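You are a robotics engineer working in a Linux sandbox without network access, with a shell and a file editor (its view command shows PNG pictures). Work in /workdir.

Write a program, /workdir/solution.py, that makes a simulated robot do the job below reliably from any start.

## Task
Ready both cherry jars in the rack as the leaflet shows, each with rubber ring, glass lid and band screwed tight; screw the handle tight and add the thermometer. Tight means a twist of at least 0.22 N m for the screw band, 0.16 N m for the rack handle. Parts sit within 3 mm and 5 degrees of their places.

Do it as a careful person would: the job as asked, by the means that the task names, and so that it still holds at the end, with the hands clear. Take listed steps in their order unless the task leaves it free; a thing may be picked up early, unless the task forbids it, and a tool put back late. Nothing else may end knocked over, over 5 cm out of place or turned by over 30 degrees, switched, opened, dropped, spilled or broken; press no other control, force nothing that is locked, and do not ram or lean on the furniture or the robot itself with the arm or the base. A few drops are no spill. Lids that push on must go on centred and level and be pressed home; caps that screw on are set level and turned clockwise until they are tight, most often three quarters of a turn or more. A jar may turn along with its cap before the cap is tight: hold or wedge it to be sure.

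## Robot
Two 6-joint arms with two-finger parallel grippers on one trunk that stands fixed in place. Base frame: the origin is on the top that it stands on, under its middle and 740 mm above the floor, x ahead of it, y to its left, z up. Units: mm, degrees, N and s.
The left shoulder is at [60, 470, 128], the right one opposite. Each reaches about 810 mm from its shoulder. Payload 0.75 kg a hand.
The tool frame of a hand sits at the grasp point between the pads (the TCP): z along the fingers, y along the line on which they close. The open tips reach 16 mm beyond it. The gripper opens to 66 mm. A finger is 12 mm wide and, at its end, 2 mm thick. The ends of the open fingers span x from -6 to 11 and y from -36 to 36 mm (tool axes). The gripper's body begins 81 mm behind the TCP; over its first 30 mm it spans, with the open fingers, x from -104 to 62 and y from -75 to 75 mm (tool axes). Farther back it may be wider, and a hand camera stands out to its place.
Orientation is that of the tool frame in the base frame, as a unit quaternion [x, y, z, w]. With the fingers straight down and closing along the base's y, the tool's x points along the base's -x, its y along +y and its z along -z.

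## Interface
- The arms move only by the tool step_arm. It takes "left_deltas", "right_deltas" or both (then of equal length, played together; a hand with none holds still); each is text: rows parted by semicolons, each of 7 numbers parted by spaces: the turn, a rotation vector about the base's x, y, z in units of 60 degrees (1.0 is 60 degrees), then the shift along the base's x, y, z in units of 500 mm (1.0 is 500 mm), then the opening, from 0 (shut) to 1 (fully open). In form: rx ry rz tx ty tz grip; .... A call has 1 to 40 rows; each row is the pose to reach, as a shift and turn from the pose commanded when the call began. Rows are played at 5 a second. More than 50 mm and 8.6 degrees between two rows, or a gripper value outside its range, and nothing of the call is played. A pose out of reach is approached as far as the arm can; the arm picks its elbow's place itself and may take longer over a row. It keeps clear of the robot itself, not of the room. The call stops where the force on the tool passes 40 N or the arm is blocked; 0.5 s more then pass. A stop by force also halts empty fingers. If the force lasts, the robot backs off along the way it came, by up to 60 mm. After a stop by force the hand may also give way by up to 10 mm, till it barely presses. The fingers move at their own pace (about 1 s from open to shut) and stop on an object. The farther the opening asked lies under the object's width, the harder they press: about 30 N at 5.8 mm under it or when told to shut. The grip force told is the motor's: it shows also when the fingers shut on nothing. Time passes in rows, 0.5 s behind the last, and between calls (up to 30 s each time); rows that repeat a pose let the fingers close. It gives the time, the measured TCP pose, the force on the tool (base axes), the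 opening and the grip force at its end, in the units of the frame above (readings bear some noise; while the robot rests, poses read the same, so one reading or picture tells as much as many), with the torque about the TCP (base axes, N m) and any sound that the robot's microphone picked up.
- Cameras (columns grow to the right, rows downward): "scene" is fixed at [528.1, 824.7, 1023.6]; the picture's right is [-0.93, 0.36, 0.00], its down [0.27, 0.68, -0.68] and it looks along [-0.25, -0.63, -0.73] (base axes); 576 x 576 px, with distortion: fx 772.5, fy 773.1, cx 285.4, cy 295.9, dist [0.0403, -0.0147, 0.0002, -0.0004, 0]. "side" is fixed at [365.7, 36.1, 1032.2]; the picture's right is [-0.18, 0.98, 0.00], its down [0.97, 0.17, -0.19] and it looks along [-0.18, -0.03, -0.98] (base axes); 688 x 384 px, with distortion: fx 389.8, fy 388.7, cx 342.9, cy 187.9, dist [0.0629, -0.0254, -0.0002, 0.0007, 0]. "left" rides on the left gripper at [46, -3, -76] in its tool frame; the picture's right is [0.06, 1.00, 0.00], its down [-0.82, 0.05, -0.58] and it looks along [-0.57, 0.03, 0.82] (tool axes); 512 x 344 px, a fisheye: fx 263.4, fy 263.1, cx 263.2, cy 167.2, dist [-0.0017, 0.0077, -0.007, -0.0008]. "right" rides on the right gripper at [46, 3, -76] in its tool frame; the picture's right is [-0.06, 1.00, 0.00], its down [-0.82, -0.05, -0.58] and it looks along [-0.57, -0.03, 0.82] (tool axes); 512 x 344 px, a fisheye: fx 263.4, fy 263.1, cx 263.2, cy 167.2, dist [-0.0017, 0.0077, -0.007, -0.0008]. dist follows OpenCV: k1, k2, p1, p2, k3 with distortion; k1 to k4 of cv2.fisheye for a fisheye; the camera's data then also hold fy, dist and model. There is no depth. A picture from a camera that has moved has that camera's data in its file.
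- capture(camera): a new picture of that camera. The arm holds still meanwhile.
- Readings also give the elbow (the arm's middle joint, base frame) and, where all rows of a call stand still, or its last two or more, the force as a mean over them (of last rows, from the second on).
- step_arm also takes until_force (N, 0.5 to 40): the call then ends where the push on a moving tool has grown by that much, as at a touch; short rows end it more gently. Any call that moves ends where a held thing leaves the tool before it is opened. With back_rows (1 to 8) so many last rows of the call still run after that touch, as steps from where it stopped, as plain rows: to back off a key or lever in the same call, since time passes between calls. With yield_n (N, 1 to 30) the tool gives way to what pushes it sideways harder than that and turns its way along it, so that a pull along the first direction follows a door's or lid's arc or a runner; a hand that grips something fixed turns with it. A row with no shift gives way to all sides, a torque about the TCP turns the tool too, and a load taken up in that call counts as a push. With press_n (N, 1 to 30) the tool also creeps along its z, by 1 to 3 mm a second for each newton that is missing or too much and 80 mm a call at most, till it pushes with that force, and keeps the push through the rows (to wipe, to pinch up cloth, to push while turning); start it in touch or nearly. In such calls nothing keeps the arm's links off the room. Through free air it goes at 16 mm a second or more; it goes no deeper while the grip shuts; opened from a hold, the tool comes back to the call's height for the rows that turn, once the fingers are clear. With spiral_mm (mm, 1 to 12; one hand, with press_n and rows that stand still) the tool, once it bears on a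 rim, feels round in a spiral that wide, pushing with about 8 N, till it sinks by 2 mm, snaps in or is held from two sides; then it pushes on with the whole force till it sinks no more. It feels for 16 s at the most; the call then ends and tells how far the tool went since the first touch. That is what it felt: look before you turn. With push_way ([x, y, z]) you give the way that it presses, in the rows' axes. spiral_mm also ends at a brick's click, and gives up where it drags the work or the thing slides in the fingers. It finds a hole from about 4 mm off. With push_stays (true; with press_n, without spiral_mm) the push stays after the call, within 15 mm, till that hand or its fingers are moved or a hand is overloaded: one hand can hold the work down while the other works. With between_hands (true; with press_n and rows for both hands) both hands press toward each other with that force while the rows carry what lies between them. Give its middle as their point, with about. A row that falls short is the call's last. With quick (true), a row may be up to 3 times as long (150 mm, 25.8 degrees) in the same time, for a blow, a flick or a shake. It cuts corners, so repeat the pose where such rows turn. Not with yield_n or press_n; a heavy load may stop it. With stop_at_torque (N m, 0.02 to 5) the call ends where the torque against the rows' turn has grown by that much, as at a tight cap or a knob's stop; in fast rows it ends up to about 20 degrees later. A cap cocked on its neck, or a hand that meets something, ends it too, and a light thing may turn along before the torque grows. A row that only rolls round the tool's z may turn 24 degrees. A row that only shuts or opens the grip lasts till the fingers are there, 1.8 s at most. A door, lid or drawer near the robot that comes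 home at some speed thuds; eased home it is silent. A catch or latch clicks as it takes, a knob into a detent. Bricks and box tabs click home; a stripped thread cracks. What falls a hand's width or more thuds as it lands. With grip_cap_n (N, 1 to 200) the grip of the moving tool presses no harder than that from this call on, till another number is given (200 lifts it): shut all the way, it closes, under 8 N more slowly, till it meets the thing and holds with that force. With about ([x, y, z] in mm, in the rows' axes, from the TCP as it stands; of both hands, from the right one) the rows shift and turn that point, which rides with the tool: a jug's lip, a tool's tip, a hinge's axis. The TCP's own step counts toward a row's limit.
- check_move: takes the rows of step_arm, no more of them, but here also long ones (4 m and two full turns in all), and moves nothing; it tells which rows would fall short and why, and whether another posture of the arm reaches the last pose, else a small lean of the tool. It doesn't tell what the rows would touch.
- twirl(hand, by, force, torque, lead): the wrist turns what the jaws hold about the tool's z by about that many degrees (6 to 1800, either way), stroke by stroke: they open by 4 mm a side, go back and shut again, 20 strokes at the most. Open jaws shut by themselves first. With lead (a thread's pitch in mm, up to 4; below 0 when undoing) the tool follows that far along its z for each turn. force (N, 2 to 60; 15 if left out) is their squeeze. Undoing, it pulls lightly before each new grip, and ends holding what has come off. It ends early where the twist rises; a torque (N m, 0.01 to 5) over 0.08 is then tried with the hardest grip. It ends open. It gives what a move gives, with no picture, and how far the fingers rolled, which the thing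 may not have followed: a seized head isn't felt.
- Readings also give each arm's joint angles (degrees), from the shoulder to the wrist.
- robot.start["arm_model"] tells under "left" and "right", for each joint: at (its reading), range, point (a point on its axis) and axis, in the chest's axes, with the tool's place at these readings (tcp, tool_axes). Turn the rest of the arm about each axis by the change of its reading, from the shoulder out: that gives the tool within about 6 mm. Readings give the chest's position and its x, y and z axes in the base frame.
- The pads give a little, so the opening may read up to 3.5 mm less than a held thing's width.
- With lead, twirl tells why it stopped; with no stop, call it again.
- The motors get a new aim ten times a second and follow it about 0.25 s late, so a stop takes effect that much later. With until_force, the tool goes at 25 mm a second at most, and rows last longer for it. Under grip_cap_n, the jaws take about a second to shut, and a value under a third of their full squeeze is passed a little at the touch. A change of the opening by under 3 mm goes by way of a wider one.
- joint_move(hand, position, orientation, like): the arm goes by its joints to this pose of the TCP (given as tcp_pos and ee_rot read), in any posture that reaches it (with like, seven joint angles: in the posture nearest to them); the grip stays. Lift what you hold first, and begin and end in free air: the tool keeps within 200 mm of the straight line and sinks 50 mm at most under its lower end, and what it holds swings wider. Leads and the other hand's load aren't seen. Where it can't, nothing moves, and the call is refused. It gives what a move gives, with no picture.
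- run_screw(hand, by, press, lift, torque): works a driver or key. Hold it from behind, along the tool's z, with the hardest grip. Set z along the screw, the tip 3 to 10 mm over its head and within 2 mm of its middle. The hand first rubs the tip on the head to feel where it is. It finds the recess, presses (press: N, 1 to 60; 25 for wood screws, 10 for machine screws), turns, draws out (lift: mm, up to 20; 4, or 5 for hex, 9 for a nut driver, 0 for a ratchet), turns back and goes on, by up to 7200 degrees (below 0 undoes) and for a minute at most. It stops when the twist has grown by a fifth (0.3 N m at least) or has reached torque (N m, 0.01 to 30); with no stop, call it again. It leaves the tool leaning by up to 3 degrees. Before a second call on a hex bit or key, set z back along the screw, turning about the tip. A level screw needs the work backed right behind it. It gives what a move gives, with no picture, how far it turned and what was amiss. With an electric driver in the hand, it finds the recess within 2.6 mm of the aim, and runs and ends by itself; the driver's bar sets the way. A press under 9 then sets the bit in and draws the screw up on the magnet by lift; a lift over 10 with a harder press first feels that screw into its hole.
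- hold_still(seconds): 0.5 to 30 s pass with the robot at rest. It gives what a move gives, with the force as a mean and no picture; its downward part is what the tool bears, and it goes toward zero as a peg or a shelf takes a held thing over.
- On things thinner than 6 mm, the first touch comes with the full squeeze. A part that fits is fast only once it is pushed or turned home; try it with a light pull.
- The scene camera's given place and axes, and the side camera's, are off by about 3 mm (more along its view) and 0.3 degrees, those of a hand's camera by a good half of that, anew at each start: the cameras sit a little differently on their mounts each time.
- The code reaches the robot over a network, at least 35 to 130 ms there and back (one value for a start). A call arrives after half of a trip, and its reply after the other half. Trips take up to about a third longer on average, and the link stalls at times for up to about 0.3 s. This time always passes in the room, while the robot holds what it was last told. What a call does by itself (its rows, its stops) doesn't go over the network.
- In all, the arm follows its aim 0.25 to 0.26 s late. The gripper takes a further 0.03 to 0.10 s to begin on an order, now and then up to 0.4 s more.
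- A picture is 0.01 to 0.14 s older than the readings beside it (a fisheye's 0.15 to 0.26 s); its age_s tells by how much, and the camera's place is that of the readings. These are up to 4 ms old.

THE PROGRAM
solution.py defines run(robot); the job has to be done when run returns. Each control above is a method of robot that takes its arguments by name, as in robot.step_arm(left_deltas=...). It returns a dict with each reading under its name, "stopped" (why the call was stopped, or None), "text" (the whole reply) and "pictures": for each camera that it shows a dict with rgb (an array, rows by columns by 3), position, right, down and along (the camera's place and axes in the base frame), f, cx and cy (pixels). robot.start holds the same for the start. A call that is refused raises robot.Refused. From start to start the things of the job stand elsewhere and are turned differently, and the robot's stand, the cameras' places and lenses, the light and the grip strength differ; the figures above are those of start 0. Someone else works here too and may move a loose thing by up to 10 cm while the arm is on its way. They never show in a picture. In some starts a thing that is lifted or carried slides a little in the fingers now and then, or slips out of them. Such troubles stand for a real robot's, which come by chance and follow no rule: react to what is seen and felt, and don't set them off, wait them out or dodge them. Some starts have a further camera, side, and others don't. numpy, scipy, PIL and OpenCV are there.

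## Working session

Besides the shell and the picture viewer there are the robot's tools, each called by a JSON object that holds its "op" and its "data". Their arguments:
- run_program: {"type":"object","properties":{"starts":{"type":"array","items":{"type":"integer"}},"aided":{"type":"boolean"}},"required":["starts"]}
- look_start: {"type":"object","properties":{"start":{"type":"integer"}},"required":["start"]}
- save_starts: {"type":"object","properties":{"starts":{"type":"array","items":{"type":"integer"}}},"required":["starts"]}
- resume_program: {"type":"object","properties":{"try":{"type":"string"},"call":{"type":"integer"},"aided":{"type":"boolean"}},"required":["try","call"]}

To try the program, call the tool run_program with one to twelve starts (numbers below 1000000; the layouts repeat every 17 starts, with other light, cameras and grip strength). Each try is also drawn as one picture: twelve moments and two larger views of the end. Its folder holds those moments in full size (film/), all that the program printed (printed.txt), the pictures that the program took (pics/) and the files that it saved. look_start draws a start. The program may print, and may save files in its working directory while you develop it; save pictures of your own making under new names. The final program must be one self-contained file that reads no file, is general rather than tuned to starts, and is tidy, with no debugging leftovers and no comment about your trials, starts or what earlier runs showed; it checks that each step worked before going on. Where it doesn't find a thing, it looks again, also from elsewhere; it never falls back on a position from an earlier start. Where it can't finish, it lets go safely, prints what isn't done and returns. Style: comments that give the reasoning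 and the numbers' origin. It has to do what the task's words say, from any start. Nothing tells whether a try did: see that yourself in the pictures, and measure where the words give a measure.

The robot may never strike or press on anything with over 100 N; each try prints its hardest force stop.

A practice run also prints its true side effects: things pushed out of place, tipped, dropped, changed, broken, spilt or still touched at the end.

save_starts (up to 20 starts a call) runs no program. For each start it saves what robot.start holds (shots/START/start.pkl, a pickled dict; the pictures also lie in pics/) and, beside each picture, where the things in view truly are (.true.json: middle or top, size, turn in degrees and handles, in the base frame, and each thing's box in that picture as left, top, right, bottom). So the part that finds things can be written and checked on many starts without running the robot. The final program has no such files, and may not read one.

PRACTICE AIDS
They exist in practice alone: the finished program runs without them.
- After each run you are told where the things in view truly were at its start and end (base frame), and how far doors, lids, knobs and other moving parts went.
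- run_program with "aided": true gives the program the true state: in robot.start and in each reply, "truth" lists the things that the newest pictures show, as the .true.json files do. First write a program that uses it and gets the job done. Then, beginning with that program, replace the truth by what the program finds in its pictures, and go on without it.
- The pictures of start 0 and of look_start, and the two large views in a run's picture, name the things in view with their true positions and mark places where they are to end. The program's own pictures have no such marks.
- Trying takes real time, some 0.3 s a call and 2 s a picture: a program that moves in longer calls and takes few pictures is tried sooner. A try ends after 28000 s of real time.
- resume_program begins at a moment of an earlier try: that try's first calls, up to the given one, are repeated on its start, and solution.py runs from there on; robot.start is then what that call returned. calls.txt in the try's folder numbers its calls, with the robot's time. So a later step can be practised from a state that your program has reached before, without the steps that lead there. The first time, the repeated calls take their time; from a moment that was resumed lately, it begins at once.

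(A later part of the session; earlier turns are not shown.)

```bash
cd /workdir && cat src/e_parts.py src/f_plan.py
```

```text
# ---------------------------------------------------------------- parts

# A cylindrical wall of a part, between two heights over its foot. Going outward across its
# outline, the colour channel falls (sign 1) or rises (-1) by at least `step` a pixel.
Wall = namedtuple("Wall", "radius low high bore channel sign step")
# face, tint: on this circle (radius, height) the colour's (R, G, B, 1) times tint is positive.
# rest: height of the foot where the part waits. pinch: the point of the pads (tool frame) that
# takes the part at the height `waist`, where it is `width` wide; squeeze: with so many newtons.
# seat: height of the foot in the rack. entry: how far over that it first meets what it goes
# onto or into. stem: further walls that show how a long part hangs in the fingers.
Kind = namedtuple("Kind", "name count radius height walls face tint rest pinch waist width squeeze seat entry stem",
                  defaults=[0] * 7 + [[]])

REDDISH = (1, -1.7, 0, 0)
ANY_COLOUR = (0, 0, 0, 1)
# The glass is too faint to measure, but the juice shows sharply through the neck's bore.
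JAR = Kind("jar", 2, 29, 106, [Wall(14.9, 91.5, 106, True, "bright", -1, 12)],
           (4, 98), REDDISH, 0, (3.5, 0, 8), 91, 46.6, 200, 8, 20)
RING = Kind("rubber ring", 2, 23.8, 3, [Wall(23.85, 0, 3, False, "orange", 1, 6), Wall(19.05, 0, 3, True, "orange", -1, 6)],
            (21, 2), REDDISH, 16.5, (4, 0, 12.5), 1.5, 47, 12, 104.5, 10)
LID = Kind("glass lid", 2, 23.5, 12.5, [Wall(23.5, 11, 11, False, "green", 1, 1.5)],
           (15, 12), (-1.05, 1, 0, 0), 0, (4, 0, 12), 7, 46.8, 20, 108, 7)
# The band's sides mirror the table, so only its flat top is used.
BAND = Kind("screw band", 2, 26.7, 28.3, [Wall(26.5, 27.2, 27.2, False, "yellow", 1, 6), Wall(17.7, 28.3, 28.3, True, "yellow", -1, 6)],
            (21.5, 28), (0, 0.8, -1, 0), 0, (1.5, 0, 5), 19, 53.4, 200, 100.5, 20)
HANDLE = Kind("rack handle", 1, 15.5, 163, [Wall(15.45, 141, 161, False, "bright", -1, 8)],
              (8, 160), (-1, -1, -1, 270), 6, (1.5, 0, 4), 151, 31, 200, 17, 8,
              [Wall(7.7, 0, 36, False, "bright", 0, 4)])
THERMOMETER = Kind("thermometer", 1, 7.7, 152, [Wall(7.7, 132, 151, False, "red", 1, 8)],
                   (3, 150), REDDISH, 6, (3.5, 0, 10), 145, 15.4, 20, 8, 36,
                   [Wall(6, 0, 47, False, "bright", 0, 4), Wall(6, 47, 120, False, "yellow", 1, 2)])
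KINDS = JAR, RING, LID, BAND, HANDLE, THERMOMETER

# Marks on the rack: the dark mouth of the tube, the shaded side of the washer under the stud,
# and a jar with its ring on. Both of that jar's walls show through the lid as well.
TUBE = Kind("tube", 1, 9, 43.5, [Wall(6.75, 43.5, 43.5, True, "bright", -1, 10)], (3, 43.5), (-1, -1, -1, 200))
STUD = Kind("stud", 1, 9.2, 24, [Wall(9.2, 8, 11, False, "bright", -1, 4)], (3, 24), ANY_COLOUR)
RINGED_JAR = JAR._replace(walls=[JAR.walls[0]._replace(step=6), Wall(23.7, 96.5, 99, False, "orange", 1, 2)], tint=ANY_COLOUR)

ROUND = np.array([flat(angle) for angle in np.arange(48) * 7.5 * DEG])


class Part:
    """A part's place: its foot and axis, and how much of its outline the pictures bore out."""

    def __init__(self, kind, foot, axis=UP, support=0.0):
        self.kind, self.foot, self.axis, self.support = kind, np.array(foot, float), axis, support

    def at(self, height):
        return self.foot + height * self.axis

    @property
    def top(self):
        return self.at(self.kind.height)

    @property
    def tilt(self):
        return angle_between(self.axis, UP)

    def into(self, p, axes):
        """The same part in the frame of a tool with this pose."""
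        return Part(self.kind, (self.foot - p) @ axes, self.axis @ axes, self.support)

    def out_of(self, p, axes):
        return Part(self.kind, p + axes @ self.foot, axes @ self.axis, self.support)


def outline(part, view, walls):
    """For each wall, the points (part's frame) on the two rims that bound it in this view."""
    eye = (view.p - part.foot) @ swing(UP, part.axis)
    for wall in walls:
        points = []
        for height, other in {(wall.high, wall.low), (wall.low, wall.high)}:
            rim = ROUND * wall.radius + height * UP
            if height == other:
                points.append(rim)
            elif wall.bore:   # the line of sight has to pass through the other rim as well
                beyond = eye + (rim - eye) * (other - eye[2]) / (height - eye[2])
                points.append(rim[np.hypot(beyond[:, 0], beyond[:, 1]) < wall.radius - 0.07 * abs(other - height)])
            else:             # the upper rim where the wall faces away, else the lower one
                points.append(rim[(((eye - rim) * ROUND).sum(1) > 0) == (height < other)])
        yield wall, np.vstack(points)


def measure(guess, views, shift=(4, 4, 1.5), tilt=0.01 * DEG, walls=None, windows=(9, 4, 2, 2)):
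    """Fit a part's outline to the edges in these views. `shift` (mm, at its top) and `tilt`
    tell how far the guess may be off; `windows` how many pixels to search, round by round."""
    kind = guess.kind
    spread = np.r_[shift, tilt, tilt]

    def moved(x):
        axis = spin(np.r_[x[3:], 0]) @ guess.axis
        return Part(kind, guess.top + x[:3] - kind.height * axis, axis)

    def placed(part, points):
        return part.foot + points @ swing(UP, part.axis).T

    x = np.zeros(5)
    for window in windows:
        part, seen, expected = moved(x), [], 0
        for view in views:
            found = []
            for wall, points in outline(part, view, walls or kind.walls):
                world = placed(part, points)
                pixels, normals = view.across(world, np.cross(world - part.foot, part.axis) / wall.radius)
                keep = view.shows(pixels)
                offset, slope = view.edges(wall.channel, pixels, normals, window, wall.sign)
                expected += keep.sum()
                keep &= slope > wall.step
                found.append((points[keep], (pixels + offset[:, None] * normals)[keep], normals[keep]))
            seen.append((view, *(np.vstack(column) for column in zip(*found))))

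        def misses(y):
            there = moved(y)
            return np.hstack([((view.project(placed(there, points)) - pixels) * normals).sum(1)
                              for view, points, pixels, normals in seen])

        # Neighbouring edge points share their errors, hence the generous half pixel.
        x = solve_robustly(lambda y: misses(y) / (0.25 * window), x, np.zeros(5), spread, 2)[0]
    part = moved(x)
    # An outline that is mostly hidden proves little: ask for a third of a full circle.
    part.support = (abs(misses(x)) < 1).sum() / max(expected, 16 * len(views))
    return part


def has_colour(part, view):
    pixels = view.project(part.at(part.kind.face[1]) + part.kind.face[0] * ROUND @ swing(UP, part.axis).T)
    u, v = np.round(pixels[view.shows(pixels)]).astype(int).T
    return len(u) > 8 and np.median(view.rgb[v, u] @ part.kind.tint[:3]) + part.kind.tint[3] > 0


def spot(view, kind, area, rest=None):
    """The parts of this kind that the view shows in `area`, the clearest first."""
    found = [measure(guess, [view], windows=(4, 2, 2))
             for guess in scan(view, kind, kind.rest if rest is None else rest, area) if has_colour(guess, view)]
    return sorted((part for part in found if part.support > 0.6), key=lambda part: -part.support)


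def across_ribs(view, ring):
    """Bearing at right angles to the two ribs that show through a waiting ring."""
    x, y = np.meshgrid(*[np.arange(-15.0, 15.5, 0.5)] * 2)
    gy, gx = np.gradient(view.sample("bright", view.project(ring.foot + np.dstack([x, y, np.full(x.shape, -1.0)]))))
    return np.angle((((gx + 1j * gy) ** 2)[np.hypot(x, y) < 14]).sum()) / 2


def scan(view, kind, rest, area):
    """Places in `area` (x0, y0, x1, y1) where the view shows something like the outline of a
    part whose foot is at height `rest`: a Hough transform on the planes of its rims."""
    pitch = 1.5
    grid = np.stack(np.meshgrid(np.arange(area[0], area[2], pitch), np.arange(area[1], area[3], pitch)), -1)
    score = np.zeros(grid.shape[:2], np.float32)
    for wall in kind.walls:
        reach = int(wall.radius / pitch) + 4
        dx, dy = np.meshgrid(*[np.arange(-reach, reach + 1) * pitch] * 2)
        distance = np.hypot(dx, dy) + 1e-6
        circle = np.exp(-((distance - wall.radius) / 2) ** 2)
        for height in {wall.low, wall.high}:
            pixels = view.project(np.dstack([grid, np.full(grid.shape[:2], rest + height)]))
            plan = cv2.remap(view.channel(wall.channel), np.float32(pixels), None, cv2.INTER_LINEAR)
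            gy, gx = np.gradient(plan)
            weight = -wall.sign * view.shows(pixels) / (np.hypot(gx, gy) + wall.step)
            for gradient, way in ((gx, dx), (gy, dy)):
                score += cv2.filter2D(np.float32(gradient * weight), -1, np.float32(circle * way / distance / circle.sum()),
                                      borderType=cv2.BORDER_CONSTANT) / len(kind.walls)
    peaks = np.argwhere((score > 0.2) & (score == cv2.dilate(score, np.ones((15, 15), np.uint8))))
    peaks = sorted(peaks, key=lambda peak: -score[tuple(peak)])[:12]
    return [Part(kind, at_height(grid[tuple(peak)], rest)) for peak in peaks]


# ---------------------------------------------------------------- room to move

SAFE_HEIGHT = 215.0   # an empty hand's TCP at this height clears the tallest part by 30 mm
AMPLE = 16.0          # more clearance than this is no better
# The gripper's body (tool frame; least and greatest x, y, z): the fingers' rail, and across
# it the camera and the paddle opposite. The task gives their spans.
BODY = np.array([[[-40, -75, -129], [40, 75, -81]], [[0, -25, -155], [62, 25, -70]], [[-104, -40, -135], [0, 40, -81]]])
WRIST_RADIUS = 45.0


def shell(foot, radius, height, axis=UP):
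    """Points on the wall and the top of a cylinder, as an obstacle."""
    ring = radius * ROUND[::3] @ swing(UP, axis).T
    wall = [foot + h * axis + ring for h in np.linspace(0, height, int(height / 20) + 2)[1:]]
    return np.vstack(wall + [foot + height * axis + share * ring[::2] for share in (0.2, 0.6)])


def stand(arms):
    """The robot's own stand: the leaning post in the middle, and each arm's foot and motor box."""
    origin = np.zeros(3)
    shells = [shell(origin, 45, 55), shell(origin, 28, 95), shell(85 * UP, 20, 420, unit(np.array([-0.33, 0, 1])))]
    for arm in arms:
        foot = at_height(arm.shoulder, 0)
        shells += [shell(foot, 100, 20), shell(foot, 62, 150), shell(foot - [110, 0, 0], 55, 80)]
    return np.vstack(shells)


def hand_shell(p, axes, opening):
    """Points on a hand with this pose, as an obstacle to the other one."""
    points = [shell(-130 * UP, WRIST_RADIUS, 120, -UP)]
    for low, high in BODY:
        grid = np.stack(np.meshgrid(*[np.linspace(a, b, int((b - a) / 20) + 2) for a, b in zip(low, high)]), -1).reshape(-1, 3)
        points.append(grid[((grid == low) | (grid == high)).any(1)])
    for back in np.arange(0, 100, 15):
        half = 8.5 + min(0.2 * back, 9)
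        points.append([[2.5 + x, side * (opening / 2 + y), TIP - back]
                       for x in (-half, half) for y in (0, 3 + 0.45 * back) for side in (1, -1)])
    return p + np.vstack(points) @ axes.T


def clearance(poses, opening, load, cloud):
    """Least gap between the obstacle points and the hand with its load, over these poses."""
    p, axes = (np.array(column) for column in zip(*poses))
    v = ((cloud - p[:, None]) @ axes).reshape(-1, 3)
    v = v[(np.hypot(v[:, 0], v[:, 1]) < 150) & (v[:, 2] > -290)]
    x, y, z = v.T
    back, beside = TIP - z, abs(y) - opening / 2
    # Each solid is given by its distances beyond its faces.
    solids = [(abs(x - 2.5) - 8.5 - np.minimum(0.2 * back, 9), -beside, 0.9 * (beside - 3 - 0.45 * back), -back, back - 100),
              (np.hypot(x, y) - WRIST_RADIUS, abs(z + 190) - 60)]
    solids += [np.maximum(low - v, v - high).T for low, high in BODY]
    if load:
        along = (v - load.foot) @ load.axis
        across = np.linalg.norm(np.cross(v - load.foot, load.axis), axis=1)
        solids.append((across - load.kind.radius, -along, along - load.kind.height))
    return min(np.max(faces, axis=0).min(initial=100) for faces in solids)


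def stances(arm, point, hold, lean, heights, opening, load, cloud, headings=None):
    """Tool axes with which `hold` (tool frame) can stand at these heights over `point`:
    (merit, clearance, axes), the best first."""
    outward = bearing(point - arm.shoulder)
    found = []
    for heading in outward + np.arange(-150, 151, 10) * DEG if headings is None else headings:
        axes = pointing(heading, lean)
        poses = [(point + h * UP - axes @ hold, axes) for h in heights]
        if all(arm.reaches(*pose) for pose in poses):
            gap = clearance(poses, opening, load, cloud)
            # Near its natural heading the arm is best calibrated and quickest.
            found.append((min(gap, AMPLE) - 1.5 * abs(wrap(heading - outward)), gap, axes))
    return sorted(found, key=lambda stance: -stance[0])


def crossing(arm, corners, axes0, axes1, height, pace):
    """Poses for each leg of a way over these corners, no lower than `height` where the arm
    gets that high. The wrist rolls evenly, and never through its stop."""
    rolls = arm.roll_for(corners[0], axes0), arm.roll_for(corners[-1], axes1)
    leans = lean_of(axes0), lean_of(axes1)
    lengths = np.array([apart(a, b) + 1e-3 for a, b in zip(corners, corners[1:])])
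    marks = np.r_[0, np.cumsum(lengths)] / lengths.sum()
    legs = []
    for a, b, begin, end in zip(corners, corners[1:], marks, marks[1:]):
        turn = (end - begin) * (abs(rolls[1] - rolls[0]) + abs(leans[1] - leans[0]))
        legs.append([])
        for t in np.r_[0, eased(max(np.linalg.norm(b - a) / pace, turn / (8 * DEG)))]:
            p, share = a + t * (b - a), begin + t * (end - begin)
            axes = pointing(bearing(p - arm.shoulder) + np.interp(share, (0, 1), rolls), np.interp(share, (0, 1), leans))
            z = max(height, np.interp(share, (0, 1), (corners[0][2], corners[-1][2])))
            legs[-1].append((at_height(p, min(z, arm.ceiling(p, axes))), axes))
    return legs


def route(arm, p, axes, cloud, pace, least_height):
    """The shortest way to a pose that leaves ample room: up, across (round one corner if need
    be) and down. Gives the poses of the legs across."""
    here, axes0 = arm.pose()
    middle = (here + p) / 2
    detours = [[]] + [[at_height(centre + radius * way, middle[2])] for way in ROUND[::6]
                      for centre, radius in ((p, 90), (here, 90), (middle, 60), (middle, 150))]
    options = [(sum(map(apart, [here] + via, via + [p])) + 80 * len(via) + sum(max(height - end[2], 0) for end in (here, p)), via, height)
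               for via in detours for height in np.arange(max(least_height, min(here[2], p[2])), 400, 20)]
    # No way can have more room than its ends have. A hand that is hemmed in may still rise.
    ends = [clearance([end], arm.opening, arm.load, cloud) for end in ((here + 20 * UP, axes0), (p, axes))]
    enough = min(AMPLE, min(ends) - 1)
    best, best_gap = None, min(3.0, enough - 1)
    for _, via, height in sorted(options, key=lambda option: option[0]):
        legs = crossing(arm, [here] + via + [p], axes0, axes, height, pace)
        poses = sum(legs, [])
        if not all(arm.reaches(*pose) for pose in poses):
            continue
        plumb = [(at_height(end, z), end_axes) for end, end_axes, top in ((here, axes0, poses[0][0]), (p, axes, poses[-1][0]))
                 for z in np.arange(end[2] + 20, top[2], 30)]
        gap = clearance(poses + plumb, arm.opening, arm.load, cloud)
        if gap > best_gap:
            best, best_gap = legs, gap + 1
            if gap >= enough:
                break
    if best is None:
        raise Trouble("the %s arm finds no free way" % arm.side)
    return best


def travel(arm, p, axes, cloud, least_height=0.0):
    # An open jar is carried slowly, so that the juice does not slop.
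    pace = 16.0 if arm.load and arm.load.kind is JAR else 28.0
    legs = route(arm, p, axes, cloud, pace, least_height)
    if legs[0][0][0][2] > arm.pose()[0][2] + 3:
        arm.go(*legs[0][0], 0.6 * pace)
    for leg in legs:
        arm.follow(leg[1:])
    if legs[-1][-1][0][2] > p[2] + 1:
        arm.go(p, axes, 0.6 * pace)
```

```bash
cd /workdir && cat src/g_job.py src/dev_log.py dev/build.sh dev/hold.py dev/fake.py dev/lib.py dev/sh.py
```

```text
# ---------------------------------------------------------------- the workplace

# Where things may stand (x0, y0, x1, y1): between the arms' feet and within their reach.
TABLE = (-130, -460, 430, 460)
TUBE_PLACE = np.array([0.0, -42.0, 0.0])


class Workplace:
    """What is known about the rack and the parts, and the looking that keeps it up to date."""

    def __init__(self, robot):
        self.arms = [Arm(robot, "left"), Arm(robot, "right")]
        self.stand = stand(self.arms)
        self.rack = None
        self.loose = []     # parts seen beside the rack; their support adds up over the views
        self.fitted = []    # parts in the rack
        self.holder = []
        self.views, self.sightings, self.mounts = [], [], {}

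    def waiting(self, kind):
        """The best attested loose parts of a kind, as many as are still to be fitted."""
        used = self.fitted + [arm.load for arm in self.arms if arm.load]
        parts = sorted((part for part in self.loose if part.kind is kind), key=lambda part: -part.support)
        return parts[:max(kind.count - sum(part.kind is kind for part in used), 0)]

    def obstacles(self, but=()):
        shells = [self.stand] + self.holder
        if self.rack is not None:
            shells += [shell(cup, 36, 28) for cup in on_rack(self.rack, HOLES[::7] * [1, 1, 0])]
            shells += [shell(on_rack(self.rack, side * TUBE_PLACE), TUBE.radius, TUBE.height) for side in (1, -1)]
        for part in self.fitted + [part for kind in KINDS for part in self.waiting(kind)]:
            if part not in but:
                shells.append(shell(part.foot, part.kind.radius, part.kind.height, part.axis))
        return np.vstack(shells)

    def move(self, arm, p, axes, least_height=0.0):
        """Bring a hand to a pose, once the other hand has left the middle of the table."""
        for other in self.arms:
            if other is not arm:
                self.park(other)
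        travel(arm, p, axes, self.obstacles(), least_height)

    def park(self, arm):
        p = np.array([260, 450 * arm.sign, 260.0])
        if apart(arm.pose()[0], p) > 30:
            travel(arm, p, pointing(0), self.obstacles(), SAFE_HEIGHT)

    def notice(self, view):
        """Bring the list of loose parts up to date from a view."""
        x, y = view.p[:2] + 50 * flat(heading_of(view.tool))[:2]
        area = (max(x - 220, TABLE[0]), max(y - 220, TABLE[1]), min(x + 220, TABLE[2]), min(y + 220, TABLE[3]))
        for kind in KINDS:
            if not kind.count - sum(part.kind is kind for part in self.fitted):
                continue
            seen = [part for part in spot(view, kind, area) if not self.in_rack(part)]
            for old in [part for part in self.loose if part.kind is kind]:
                new = min(seen, key=lambda part: apart(part.foot, old.foot), default=None)
                if new and apart(new.foot, old.foot) < 25:
                    seen.remove(new)
                    old.foot, old.support = new.foot, min(old.support + new.support, 2.5)
                elif plainly_shows(view, old):
                    old.support *= 0.25
            self.loose += seen
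        self.loose = [part for part in self.loose if part.support > 0.2]

    def in_rack(self, part):
        x, y, _ = abs((part.foot - at_height(self.rack, 0)) @ spin(UP * self.rack[2]))
        return x < 108 and y < 56

    def survey(self, arms, places):
        """Look down from high over each of these places (x, distance from the middle)."""
        for arm in arms:
            for x, out in places:
                axes = pointing(-arm.sign * 90 * DEG, -15 * DEG)
                p = np.array([x, out * arm.sign, 245.0])
                if arm.reaches(p, axes) and clearance([(p, axes)], FULL_OPEN, None, self.stand) > AMPLE:
                    self.move(arm, p, axes, SAFE_HEIGHT)
                    self.notice(arm.look())

    def missing(self):
        return [kind for kind in KINDS if len(self.waiting(kind)) + sum(part.kind is kind for part in self.fitted) < kind.count]

    def sight_rack(self, arm, plan, least_height):
        """Take calibration pictures of the rack's holes. The plan's rows: turn from the arm's
        natural heading, lean, the camera's height, how far the rack lies off the plumb line."""
        for turn, lean, height, slant in plan:
            target = np.array([170.0, 0, 0]) if self.rack is None else at_height(self.rack, 0)
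            heading = bearing(target - arm.shoulder) + turn * DEG
            axes = pointing(heading, lean * DEG)
            p = target + height * (UP - np.tan(slant * DEG) * flat(heading)) - axes @ arm.mount
            if not arm.reaches(p, axes) or clearance([(p, axes)], FULL_OPEN, None, self.obstacles()) < AMPLE:
                dbg('skip', turn, p)
                continue
            self.move(arm, p, axes, least_height)
            view = arm.look()
            self.views.append(view)
            if arm not in self.mounts:
                self.mounts[arm] = fit_mount(arm, [view])
            match = match_holes(view, self.rack)
            dbg(arm.side, p, match and (match[0], len(match[1])))
            if match:
                self.rack = match[0] if self.rack is None else self.rack
                self.sightings.append((view, *match[1:]))
        self.mounts[arm] = fit_mount(arm, [view for view in self.views if view.arm is arm])
        self.refit()

    def refit(self):
        """Calibrate, leaving out sightings that the others contradict."""
        while self.sightings:
            self.rack, errors = calibrate(self.arms, self.mounts, self.sightings, self.rack)
            dbg('rack', self.rack[:2], self.rack[2] / DEG, np.array(errors))
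            if max(errors) < 1.2:
                break
            del self.sightings[int(np.argmax(errors))]

    def find_tube(self):
        """Turn the rack's frame so that the tube is on its right side."""
        support = []
        for side in (1, -1):
            guess = Part(TUBE, on_rack(self.rack, side * TUBE_PLACE))
            for view, _, _ in self.sightings:
                view.place()
            support.append(sum(has_colour(guess, view) for view, _, _ in self.sightings))
        dbg('tube', support)
        if support[1] > support[0]:
            self.rack = self.rack + [0, 0, np.pi]

    def get_bearings(self):
        for arm in self.arms:
            self.park(arm)
        for arm in self.arms:
            self.sight_rack(arm, [(0, 5, 310, 30), (-70, 10, 295, 22), (-30, -5, 300, 18), (0, 20, 290, 38),
                                  (30, -5, 300, 18), (70, 10, 295, 22)], SAFE_HEIGHT)
            self.survey([arm], [(270, 110), (280, 230), (170, 320), (60, 240), (170, 170)])
        if self.missing():
            self.survey(self.arms, [(330, 330), (330, 170), (170, 60), (0, 200), (0, 300), (170, 240)])
        for kind in (HANDLE, THERMOMETER):
            self.holder += [shell(at_height(part.foot, 0), 42, 40) for part in self.waiting(kind)]
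        for arm in self.arms[::-1]:
            self.sight_rack(arm, [(-60, 5, 240, 20), (-20, 15, 210, 30), (0, 0, 220, 15), (20, 15, 210, 30), (60, 5, 240, 20)], 0)
        self.find_tube()
        for part in self.loose:
            dbg(part.kind.name, part.foot, part.support, off_truth(part))


def plainly_shows(view, part):
    """Whether a part that stood there could not be overlooked in this view."""
    rim = part.top + 1.2 * part.kind.radius * ROUND
    return apart(view.p, part.top) < 0.7 * (view.p - part.top)[2] and view.shows(view.project(rim)).mean() > 0.8


# ---------------------------------------------------------------- the job

HOVER = 12.0    # a part is lined up this far over what it goes onto
# Sideways offsets to try, one after the other, when a part does not go in.
SEARCH = [np.zeros(3)] * 2 + [radius * way for radius in (1.6, 3.2) for way in ROUND[[0, 24, 8, 32, 16, 40]]]


def hold_for(kind, lean):
    """A part of this kind as a hand with this lean holds it, in the tool frame."""
    axis = UP @ pointing(0, lean)
    return Part(kind, kind.pinch - kind.waist * axis, axis)


class Job(Workplace):
    """The leaflet's steps."""

    def stance_at(self, arm, kind, seat):
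        """Tool axes for setting a part on its seat, leaning no more than the reach demands."""
        cloud = self.obstacles()
        cloud = cloud[np.linalg.norm((cloud - seat)[:, :2], axis=1) > (10 if kind.stem else 37)]
        for lean in np.arange(0, 41, 2) * DEG:
            held = hold_for(kind, lean)
            heights = (0, kind.entry + HOVER + 6)
            options = stances(arm, seat, held.foot, lean, heights, min(kind.width + 8, FULL_OPEN), None, cloud)
            if options and options[0][1] > 2:
                return options[0][2]
        raise Trouble("the %s arm cannot get at the %s's place" % (arm.side, kind.name))

    def stance_for(self, arm, part, lean, headings=None):
        """(merit, clearance, axes) for picking a part up with this lean, or None."""
        kind = part.kind
        options = stances(arm, part.foot, hold_for(kind, lean).foot, lean, (0, 30, 60),
                          min(kind.width + 24, FULL_OPEN), None, self.obstacles(but=[part]), headings)
        return options[0] if options and options[0][1] > 0 else None

    def fetch(self, arm, kind, lean):
        """Pick up a loose part of this kind."""
        for attempt in range(6):
            options = [(self.stance_for(arm, part, lean), part) for part in self.waiting(kind)]
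            options = [(stance, part) for stance, part in options if stance]
            if not options:
                self.survey([arm], [(270, 110), (280, 230), (170, 320), (60, 240), (170, 170)])
                continue
            (_, gap, axes), part = max(options, key=lambda option: option[0][0] + option[1].support)
            dbg('fetch', kind.name, part.foot, 'gap %.0f heading %.0f lean %.0f' % (gap, heading_of(axes) / DEG, lean / DEG))
            if self.pick(arm, part, axes):
                return
        raise Trouble("no %s could be picked up" % kind.name)

    def pick(self, arm, part, axes):
        """Look closely at a loose part and take it. False if it is not as it was last seen."""
        kind, lean = part.kind, lean_of(axes)
        held = hold_for(kind, lean)
        over = kind.height - kind.waist + TIP - kind.pinch[2] + 14   # the fingertips clear its top
        before = part.foot
        p = part.foot - axes @ held.foot + (over + 60) * UP
        self.move(arm, at_height(p, min(p[2], arm.ceiling(p, axes))), axes)
        view = arm.look()
        self.notice(view)
        if part not in self.waiting(kind) or apart(part.foot, before) > 20:
            return False
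        headings = None
        if kind is RING:
            headings = across_ribs(view, part) + np.pi / 2 + np.add.outer([0, np.pi], np.arange(-30, 31, 10) * DEG).ravel()
        stance = self.stance_for(arm, part, lean, headings)
        if not stance:
            return False
        axes = stance[2]
        self.move(arm, part.foot - axes @ held.foot + over * UP, axes)
        view = arm.look()
        found = measure(part, [view], shift=(5, 5, 2.5))
        dbg('close', found.foot, found.support, off_truth(found))
        if found.support < 0.5 or not has_colour(found, view):
            part.support = 0
            self.notice(view)
            return False
        if not self.take(arm, found, held):
            return False
        self.loose.remove(part)
        return True

    def take(self, arm, part, held):
        """Come down round a part and grip it."""
        kind = part.kind
        pinch, waist = np.array(kind.pinch), part.at(kind.waist)
        arm.asked_opening = min(kind.width + 24, FULL_OPEN)
        reached = (arm.lower(pinch, waist + 10 * UP, 2.0, step=6.0) and arm.lower(pinch, waist, 0.7)
                   or arm.where(pinch)[2] < waist[2] + 2.5)
        if reached:
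            before = part.into(*arm.pose())
            arm.grip(0, grip_cap_n=kind.squeeze)
            arm.grip(0)
            dbg('gripped', arm.opening, before.foot - held.foot)
            if abs(arm.opening - kind.width) < 4:
                # The pads centre the part and set it square to them.
                axis = unit(before.axis * [1, 0, 1])
                arm.load = Part(kind, before.at(kind.waist) * [1, 0, 1] - kind.waist * axis, axis)
                arm.rise(45 if kind.stem else 25, 8.0)
                return True
        arm.grip(FULL_OPEN)
        arm.rise(45)
        return False

    def check_load(self, arm):
        """Measure how the part sits in the fingers now."""
        kind = arm.load.kind
        view = arm.look()
        if abs(arm.opening - kind.width) > 5:
            raise Slipped("the %s slipped out of the fingers" % kind.name)
        guess = arm.load.out_of(view.tcp, view.tool)
        part = measure(guess, [view], shift=(2, 2, 2), tilt=(3 if kind is RING else 1.5 if kind.stem else 0.5) * DEG, walls=kind.walls + kind.stem)
        new = part.into(view.tcp, view.tool)
        dbg('in hand', new.foot, new.foot - arm.load.foot, 'top', new.top - arm.load.top, 'tilt', part.tilt / DEG, part.support, off_truth(part))
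        arm.load = new

    def insert(self, arm, seat, axes):
        """Set the held part onto its seat, feeling round if it does not go in."""
        kind = arm.load.kind
        hover = seat + (kind.entry + HOVER) * UP
        self.move(arm, hover + 6 * UP - axes @ arm.load.foot, axes)
        for offset in SEARCH:
            self.check_load(arm)
            upright = swing(axes @ arm.load.axis, UP) @ axes
            arm.go(hover + offset - upright @ arm.load.foot, upright, 4.0)
            foot, goal = arm.load.foot, seat + offset
            if arm.lower(foot, goal + (kind.entry + 3) * UP, 0.4) and arm.lower(foot, goal + (kind.entry - 4) * UP, 3.0, 0.2, 2.5):
                arm.lower(foot, goal + (2 if kind is RING else -3) * UP, 6.0, 1.5)
            left = arm.where(foot)[2] - seat[2]
            dbg('inserted', kind.name, arm.where(foot) - seat, truth_of(kind, arm.where(foot)))
            if left < (4 if kind is not HANDLE else 9):
                return
            arm.rise(kind.entry + HOVER + 6 - left, 5.0)
        raise Trouble("the %s does not go into its place" % kind.name)

    def let_go(self, arm):
        kind = arm.load.kind
        part = arm.load.out_of(*arm.pose())
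        arm.grip(min(kind.width + 14, FULL_OPEN))
        arm.load = None
        arm.asked_opening = arm.asked_opening
        arm.rise(kind.height - kind.waist + TIP - kind.pinch[2] + 16, 6.0)
        arm.grip(FULL_OPEN)
        return part

    def inspect(self, arm, part, axes=None):
        """Measure a part in the rack from just over it."""
        if axes is not None:
            self.move(arm, part.top + 28 * UP - 5 * axes[:, 0], axes)
        view = arm.look()
        found = measure(part, [view], shift=(4, 4, 3), tilt=0.3 * DEG)
        dbg('inspect', part.kind.name, found.foot, found.support, off_truth(found))
< truncated lines 305-308 >
...art.foot, arm.shoulder) for part in self.waiting(kind)))

    def fit(self, arm, kind, seat, axes):
        self.fetch(arm, kind, lean_of(axes))
        self.insert(arm, seat, axes)

    def work(self):
        self.get_bearings()
        stacks = [[Part(TUBE, cup)] for cup in on_rack(self.rack, HOLES[::7])]
        for kind, height in ((JAR, 0), (RING, 96), (LID, 99), (BAND, 94)):
            arm = self.arm_for(kind)
            for stack in sorted(stacks, key=lambda stack: -apart(stack[0].foot, arm.shoulder)):
                seat = stack[0].foot + height * UP
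                axes = self.stance_at(arm, kind, seat)
                dbg('=====', kind.name, arm.side, seat, heading_of(axes) / DEG, lean_of(axes) / DEG)
                if kind is JAR:
                    self.move(arm, seat + 36 * UP - axes @ hold_for(kind, lean_of(axes)).foot, axes)
                    match = holes_near(arm.look(), self.rack, 8)
                    dbg('cup', match and (len(match[0]), match[2]))
                    seat = seat + match[2]
                else:
                    under = self.inspect(arm, stack[-1], axes)
                    seat = at_height(under.foot, seat[2])
                self.fit(arm, kind, seat, axes)
                if kind is BAND:
                    self.screw(arm)
                part = self.let_go(arm)
                stack.append(self.inspect(arm, part))
                self.fitted.append(stack[-1])
        for kind, place, height in ((HANDLE, np.zeros(3), 11), (THERMOMETER, TUBE_PLACE, 8)):
            arm = self.arm_for(kind)
            seat = at_height(on_rack(self.rack, place), height)
            axes = self.stance_at(arm, kind, seat)
            dbg('=====', kind.name, arm.side, seat, heading_of(axes) / DEG, lean_of(axes) / DEG)
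            self.move(arm, seat + 48 * UP - axes @ hold_for(kind, lean_of(axes)).foot, axes)
            view = arm.look()
            tube = measure(Part(TUBE, on_rack(self.rack, TUBE_PLACE)), [view], shift=(5, 5, 0.1))
            dbg('tube', tube.foot - on_rack(self.rack, TUBE_PLACE), tube.support)
            seat = seat + at_height(tube.foot - on_rack(self.rack, TUBE_PLACE), 0)
            self.fit(arm, kind, seat, axes)
            if kind is HANDLE:
                self.screw(arm)
            self.fitted.append(self.inspect(arm, self.let_go(arm)))
        for arm in self.arms:
            self.park(arm)

    def screw(self, arm):
        dbg('before screw', show_truth())
        for _ in range(2):
            r = arm.robot.twirl(hand=arm.side, by=360, force=30, torque=0.3, lead=3)
            arm.read(r)
            dbg('twirl', r['text'][-300:], arm.where(arm.load.foot), show_truth())


def run(robot):
    robot = Logged(robot)
    try:
        job = STATE['job'] = Job(robot)
        job.work()
    except Exception:
        traceback.print_exc()
    finally:
        dump()

# ---------------------------------------------------------------- DEV ONLY
import pickle, sys, os, time, traceback
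np.set_printoptions(precision=2, suppress=True, linewidth=250)
LOG = []
TRUTH = []
_F = open('dev.txt', 'w') if os.path.basename(os.getcwd()) != 'workdir' else sys.stdout
NAMES = {'jar': 'open jar of cherries', 'thermometer': 'bottling thermometer'}
def dbg(*a):
    print(len(LOG) - 1, *[round(float(x), 2) if isinstance(x, (float, np.floating)) else x for x in a], file=_F, flush=True)
def _truth(kind, p):
    T = [t for t in TRUTH if t['name'] == NAMES.get(kind.name, kind.name)]
    return min(T, key=lambda t: apart(t['centre'], p), default=None)
def truth_of(kind, p):
    t = _truth(kind, p)
    return t and (t['centre'], t['foot_top_z'], t['tilt'], t['yaw'])
def off_truth(part):
    t = _truth(part.kind, part.foot)
    return t and ('off', np.round(part.at(part.kind.height / 2) - t['centre'], 1), t['foot_top_z'], 'tilt', t['tilt'])
def show_truth():
    return ' | '.join('%s %s y%s t%s' % (t['name'][-6:], [int(v) for v in t['centre']], t['yaw'], t['tilt']) for t in TRUTH if abs(t['centre'][1]) < 190 and t['name'] not in ('leaflet', 'handle holder', 'ring board'))
class Logged:
    def __init__(s, r):
        s.r = r; s.start = r.start; s.Refused = r.Refused; LOG.append(('start', {}, r.start)); TRUTH[:] = r.start.get('truth') or []
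    def __getattr__(s, n):
        def f(**k):
            o = getattr(s.r, n)(**k); LOG.append((n, k, o))
            if o.get('truth'): TRUTH[:] = o['truth']
            if 'text' in o and 'chest axes' in o['text']:
                extra = [l for l in o['text'].split('\n') if not l.startswith(('t:', 'left_', 'right_', 'chest ', 'left joints', 'right joints'))]
                if extra or o['stopped']: dbg('TEXT', o['stopped'], extra)
            return o
        return f
STATE = {}
def dump():
    pickle.dump(LOG, open('log.pkl', 'wb'))
    job = STATE.get('job')
    if job: pickle.dump(({a.side: a.errors for a in job.arms}, job.rack), open('cal.pkl', 'wb'))
#!/bin/bash
cd /workdir && cat src/{a_head,b_arm,c_view,d_calib,e_parts,f_plan,dev_log,g_job}.py > solution.py && python3 -m py_compile solution.py
import sys; sys.path.insert(0,'/workdir/dev')
from lib import *
from lay import layout
HP=np.array([2.5,0,9.])
for n in range(17):
    r=R(); r.start=pickle.load(open(f'/workdir/shots/{n}/start.pkl','rb')); arms=[Arm(r,'left'),Arm(r,'right')]; T=layout(n)
    rk=[t for t in T if t['name']=='boiler rack'][0]; rack=np.array([*rk['centre'][:2],rk['yaw']*DEG]); cups=on_rack(rack,HOLES[::7])
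    sh=[stand(arms)]+[shell(at_height(c,0),36,28) for c in cups]+[shell(on_rack(rack,[0,-43,0]),9,44)]
    for t in T:
        c=at_height(t['centre'],0)
        if t['name']=='rack handle': sh+=[shell(c,15.5,169),shell(c,42,40)]
        if t['name']=='bottling thermometer': sh+=[shell(c,7.7,158),shell(c,42,40)]
        if t['name']=='ring board': sh+=[shell(c,75,17)]
    side=1 if rk['yaw']<0 else -1
    sh.append(np.array([[165+side*(195+z/1.37),y,z] for y in range(-340,341,30) for z in range(0,280,25)]))
    sh.append(np.array([[x,y,0.] for x in range(-100,480,30) for y in range(-330,331,30)]))
    for k,c in enumerate(cups):
        cloud=np.vstack(sh+[shell(cups[1-k],29,121)]); out=[]
        for H,S in (arms,arms[::-1]):
            rolls=np.arange(-150,151,10)*DEG; sa=[pointing(bearing(c-S.shoulder)+a) for a in rolls]; sp=[(at_height(c,124.5),a) for a in sa]
            if not S.reaches(sp[15][0]+25*UP,sa[15]): continue
            sg=np.array([clearance([p],63,None,cloud) for p in sp]); best=None
            for lean in (66,72,78,84):
              for z in (60,68):
                for h in np.arange(0,360,5):
                    ax=pointing(h*DEG,lean*DEG); p=at_height(c,z)-ax@HP; poses=[(p-b*ax[:,2],ax) for b in (0,20)]
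                    if not all(H.reaches(*q) for q in poses+[(p+90*UP,ax)]): continue
                    g=clearance(poses,66,None,cloud)
                    if g<3: continue
                    hs=hand_shell(p,ax,58); gg=np.minimum(sg,[clearance([q],63,None,hs) for q in sp]); w=np.array([gg[i:i+9].min() for i in range(len(gg)-8)])
                    m=min(g,w.max())
                    if best is None or m>best[0]: best=(m,g,w.max(),lean,z,h,rolls[w.argmax()]/DEG,np.linalg.norm(p-H.hand_length*ax[:,2]-H.shoulder))
            out.append('H=%s '%H.side[0]+(' '.join('%.0f'%v for v in best) if best else 'none'))
        print(n,k,' | '.join(out),flush=True)
# dry run: ideal arm with play, perception replaced by the layout's truth; checks planning on all layouts
import sys,pickle,json,time,numpy as np
sys.path.insert(0,'/workdir'); sys.path.insert(0,'/workdir/dev')
import solution as S
from lay import layout
from scipy.spatial.transform import Rotation as Rot
class Fake:
    class Refused(Exception): pass
    def __init__(s,n):
        s.start=pickle.load(open(f'/workdir/shots/{n}/start.pkl','rb')); s.T=s.start['truth']=layout(n); s.st={k:v for k,v in s.start.items() if k not in('pictures','text')}; s.arm={h:S.Arm(s,h) for h in('left','right')}; s.n=0; s.rows=0; s.pics=0; s.width=0
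    def step_arm(s,**k):
        s.n+=1
        for h,a in s.arm.items():
            if h+'_deltas' not in k: continue
            p0,R0=a.pose(); pp,RR=p0,R0; rows=k[h+'_deltas'].split(';'); assert len(rows)<=40; s.rows+=len(rows)
            for r in rows:
                v=np.array(r.split(),float); p=p0+v[3:6]*500; R=S.spin(v[:3]*60*S.DEG)@R0
                assert np.linalg.norm(p-pp)<50 and np.linalg.norm(S.turn_of(R@RR.T))<8.6*S.DEG; pp,RR=p,R
                qc=a.joints_for(p,R,a.q); a.q=qc; a.qr=np.clip(getattr(a,'qr',qc),qc-.8*S.PLAY,qc+.8*S.PLAY)
                assert abs(qc[5])<175*S.DEG and qc[4]<126*S.DEG and qc[2]>2*S.DEG,qc/S.DEG
            a.qr=a.qr+.15*(qc-a.qr)
            pr,Rr=a.pose(a.qr); q=np.insert(a.qr,2,0)/S.DEG
            s.st.update({h+'_tcp_pos':pr,h+'_ee_rot':Rot.from_matrix(Rr).as_quat(),h+'_joint angles':q,h+'_opening':max(v[6]*66,s.width if v[6]==0 else 0)})
        return dict(s.st)
    def twirl(s,**k): return dict(s.st,text='')
    def capture(s,camera): s.pics+=1; return dict(pictures=s.start['pictures'],stopped=None)
def dry(n,verbose):
    f=Fake(n); rk=[t for t in f.T if t['name']=='boiler rack'][0]; rack=np.array([*rk['centre'][:2],rk['yaw']*S.DEG])
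    S.dump=lambda:None
    S.dbg=lambda *a: print(*[round(float(x),1) if isinstance(x,float) else x for x in a]) if a[0] in verbose else None
    S.fit_mount=lambda *a:np.zeros(3); S.match_holes=lambda *a:(rack,[0],None); S.calibrate=lambda a,m,s,r:(rack,[0]); S.has_colour=lambda *a:True
    S.holes_near=lambda *a:([0],0,np.zeros(3)); S.plainly_shows=lambda *a:False
    def measure(g,*a,**k): f.width=g.kind.width; return S.Part(g.kind,g.foot,g.axis,1.)
    S.measure=measure
    gone=[]
    def spot(view,kind,area):
        return [S.Part(kind,[*t['centre'][:2],kind.rest],support=1.) for t in f.T if t['name']==S.NAMES.get(kind.name,kind.name) and all(S.apart(t['centre'],g)>5 for g in gone)]
    S.spot=spot
    take=S.Job.__dict__.get('_take') or S.Job.take; S.Job._take=take
    def t2(self,arm,part,held): gone.append(part.foot); return take(self,arm,part,held)
    S.Job.take=t2
    S.across_ribs=lambda v,r:next((t['yaw'] for t in f.T if t['name']=='ring board'),-80)*S.DEG
    t0=time.time(); S.run(f); print('start',n,'calls',f.n,'rows',f.rows,'pics',f.pics,'%.0fs'%(time.time()-t0),flush=True)
if __name__=='__main__':
    for n in sys.argv[2:]: dry(int(n),sys.argv[1].split(','))
import sys, pickle, glob, os, numpy as np
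sys.path.insert(0,'/workdir/dev')
for f in sorted(glob.glob('/workdir/src/[a-w]_*.py')):
    if 'dev_' not in f: exec(compile(open(f).read(),f,'exec'))
np.set_printoptions(precision=2, suppress=True, linewidth=220)
def dbg(*a): pass
class R: pass
def load(run):
    LOG=pickle.load(open('/workdir/runs/%s/log.pkl'%run,'rb'))
    r=R(); r.start=LOG[0][2]
    arms={s:Arm(r,s) for s in('left','right')}
    return LOG,arms
def views_of(LOG,arms,want=None):
    out={}; truth=LOG[0][2].get('truth')
    for i,(n,k,o) in enumerate(LOG):
        if 'left_tcp_pos' in o:
            for a in arms.values(): a.read(o)
        truth=o.get('truth') or truth
        if n=='capture' and k['camera'] in arms and (want is None or want(i)):
            v=View(o['pictures'][k['camera']],arms[k['camera']]); v.raw=o['pictures'][k['camera']]['rgb']; v.truth=truth; v.i=i; out[i]=v
    return out
def big(v,box,scale,curves=(),pts=()):
    x0,y0,x1,y1=[int(b) for b in box]
    M=np.array([[scale,0,-(x0)*scale],[0,scale,-(y0)*scale]],float)
    im=cv2.warpAffine(np.ascontiguousarray(v.raw[...,::-1]),M,(int((x1-x0)*scale),int((y1-y0)*scale)),flags=cv2.INTER_CUBIC)
    C=[(0,255,0),(255,255,0),(0,255,255),(255,0,255),(255,128,0),(0,128,255),(255,255,255)]
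    for c,col in zip(curves,C*5):
        for p in (v.project(c)-[x0,y0])*scale: cv2.circle(im,(int(round(p[0])),int(round(p[1]))),1,col,-1)
    for p in pts: cv2.circle(im,tuple(int(round(t)) for t in (p-[x0,y0])*scale),2,(0,0,255),-1)
    cv2.putText(im,str(v.i),(2,12),0,.45,(0,255,255))
    return im
def around(v,p,half,size=480,curves=(),pts=()):
    c=v.project(np.array(p,float)); return cv2.resize(big(v,(c[0]-half,c[1]-half,c[0]+half,c[1]+half),size/2/half,curves,pts),(size,size))
def circ(c,r,z=None,n=60):
    t=np.linspace(0,2*np.pi,n,endpoint=False); c=np.array([c[0],c[1],c[2] if z is None else z],float)
    return c+r*np.stack([np.cos(t),np.sin(t),0*t],1)
def sheet(ims,ncols,name):
    while len(ims)%ncols: ims.append(np.zeros_like(ims[0]))
    cv2.imwrite('/workdir/v/'+name,np.vstack([np.hstack(ims[i:i+ncols]) for i in range(0,len(ims),ncols)]))
FLIP=np.array([7, 11, 12, 13, 8, 9, 10, 0, 4, 5, 6, 1, 2, 3])
NAMES = {'jar': 'open jar of cherries', 'thermometer': 'bottling thermometer'}
def getrun(run,want=None):
    LOG,arms=load(run); E,rack=pickle.load(open('/workdir/runs/%s/cal.pkl'%run,'rb'))
    for k in arms: arms[k].errors=E[k]
    return LOG,arms,rack,views_of(LOG,arms,(lambda i:i in want) if want else None)
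def drawn(v,part,half=None,size=380,walls=None):
    cs=[part.foot+p@swing(UP,part.axis).T for w,p in outline(part,v,walls or part.kind.walls)]
    c=part.at((walls or part.kind.walls)[0].high); half=half or 263*1.5*part.kind.radius/np.linalg.norm(c-v.p)+6
    im=around(v,c,half,size,cs); cv2.putText(im,'%.2f'%part.support,(2,26),0,.45,(0,255,255)); return im
def resid(v,part,walls=None,window=3):
    out=[]
    for wall,points in outline(part,v,walls or part.kind.walls):
        world=part.foot+points@swing(UP,part.axis).T
        px,n=v.across(world,np.cross(world-part.foot,part.axis)/wall.radius); keep=v.shows(px)
        off,sl=v.edges(wall.channel,px,n,window,wall.sign)
        ang=(np.arctan2(points[:,1],points[:,0])-bearing(v.p-part.foot))/DEG%360; o=np.argsort(ang)
        out.append('r%.1f: '%wall.radius+' '.join('%d:%.1f/%d'%(ang[k],off[k],sl[k]) for k in o[::3] if keep[k]))
    return '\n   '.join(out)
# sh.py run out ncols scale idx[:x0,y0,x1,y1] ...
import sys,pickle,cv2,numpy as np
LOG=pickle.load(open('/workdir/runs/%s/log.pkl'%sys.argv[1],'rb')); nc=int(sys.argv[3]); sc=float(sys.argv[4]); ims=[]
items=[]
for a in sys.argv[5:]:
    i,_,box=a.partition(':')
    if '-' in i:
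        lo,hi=map(int,i.split('-')); items+=[(j,box) for j in range(lo,min(hi+1,len(LOG))) if LOG[j][0]=='capture']
    else: items.append((int(i),box))
for i,box in items:
    n,k,o=LOG[i]; im=o['pictures'][k['camera']]['rgb'][...,::-1]
    if box: x0,y0,x1,y1=map(int,box.split(',')); im=im[y0:y1,x0:x1]
    im=cv2.resize(np.ascontiguousarray(im),None,fx=sc,fy=sc,interpolation=cv2.INTER_CUBIC if sc>=1 else cv2.INTER_AREA); cv2.putText(im,'%d %s'%(i,k['camera'][0]),(2,14),0,.5,(0,255,255)); ims.append(im)
h=max(i.shape[0] for i in ims); w=max(i.shape[1] for i in ims); ims=[cv2.copyMakeBorder(i,0,h-i.shape[0],0,w-i.shape[1],0) for i in ims]
while len(ims)%nc: ims.append(np.zeros_like(ims[0]))
cv2.imwrite('/workdir/v/'+sys.argv[2],np.vstack([np.hstack(ims[i:i+nc]) for i in range(0,len(ims),nc)]))
```

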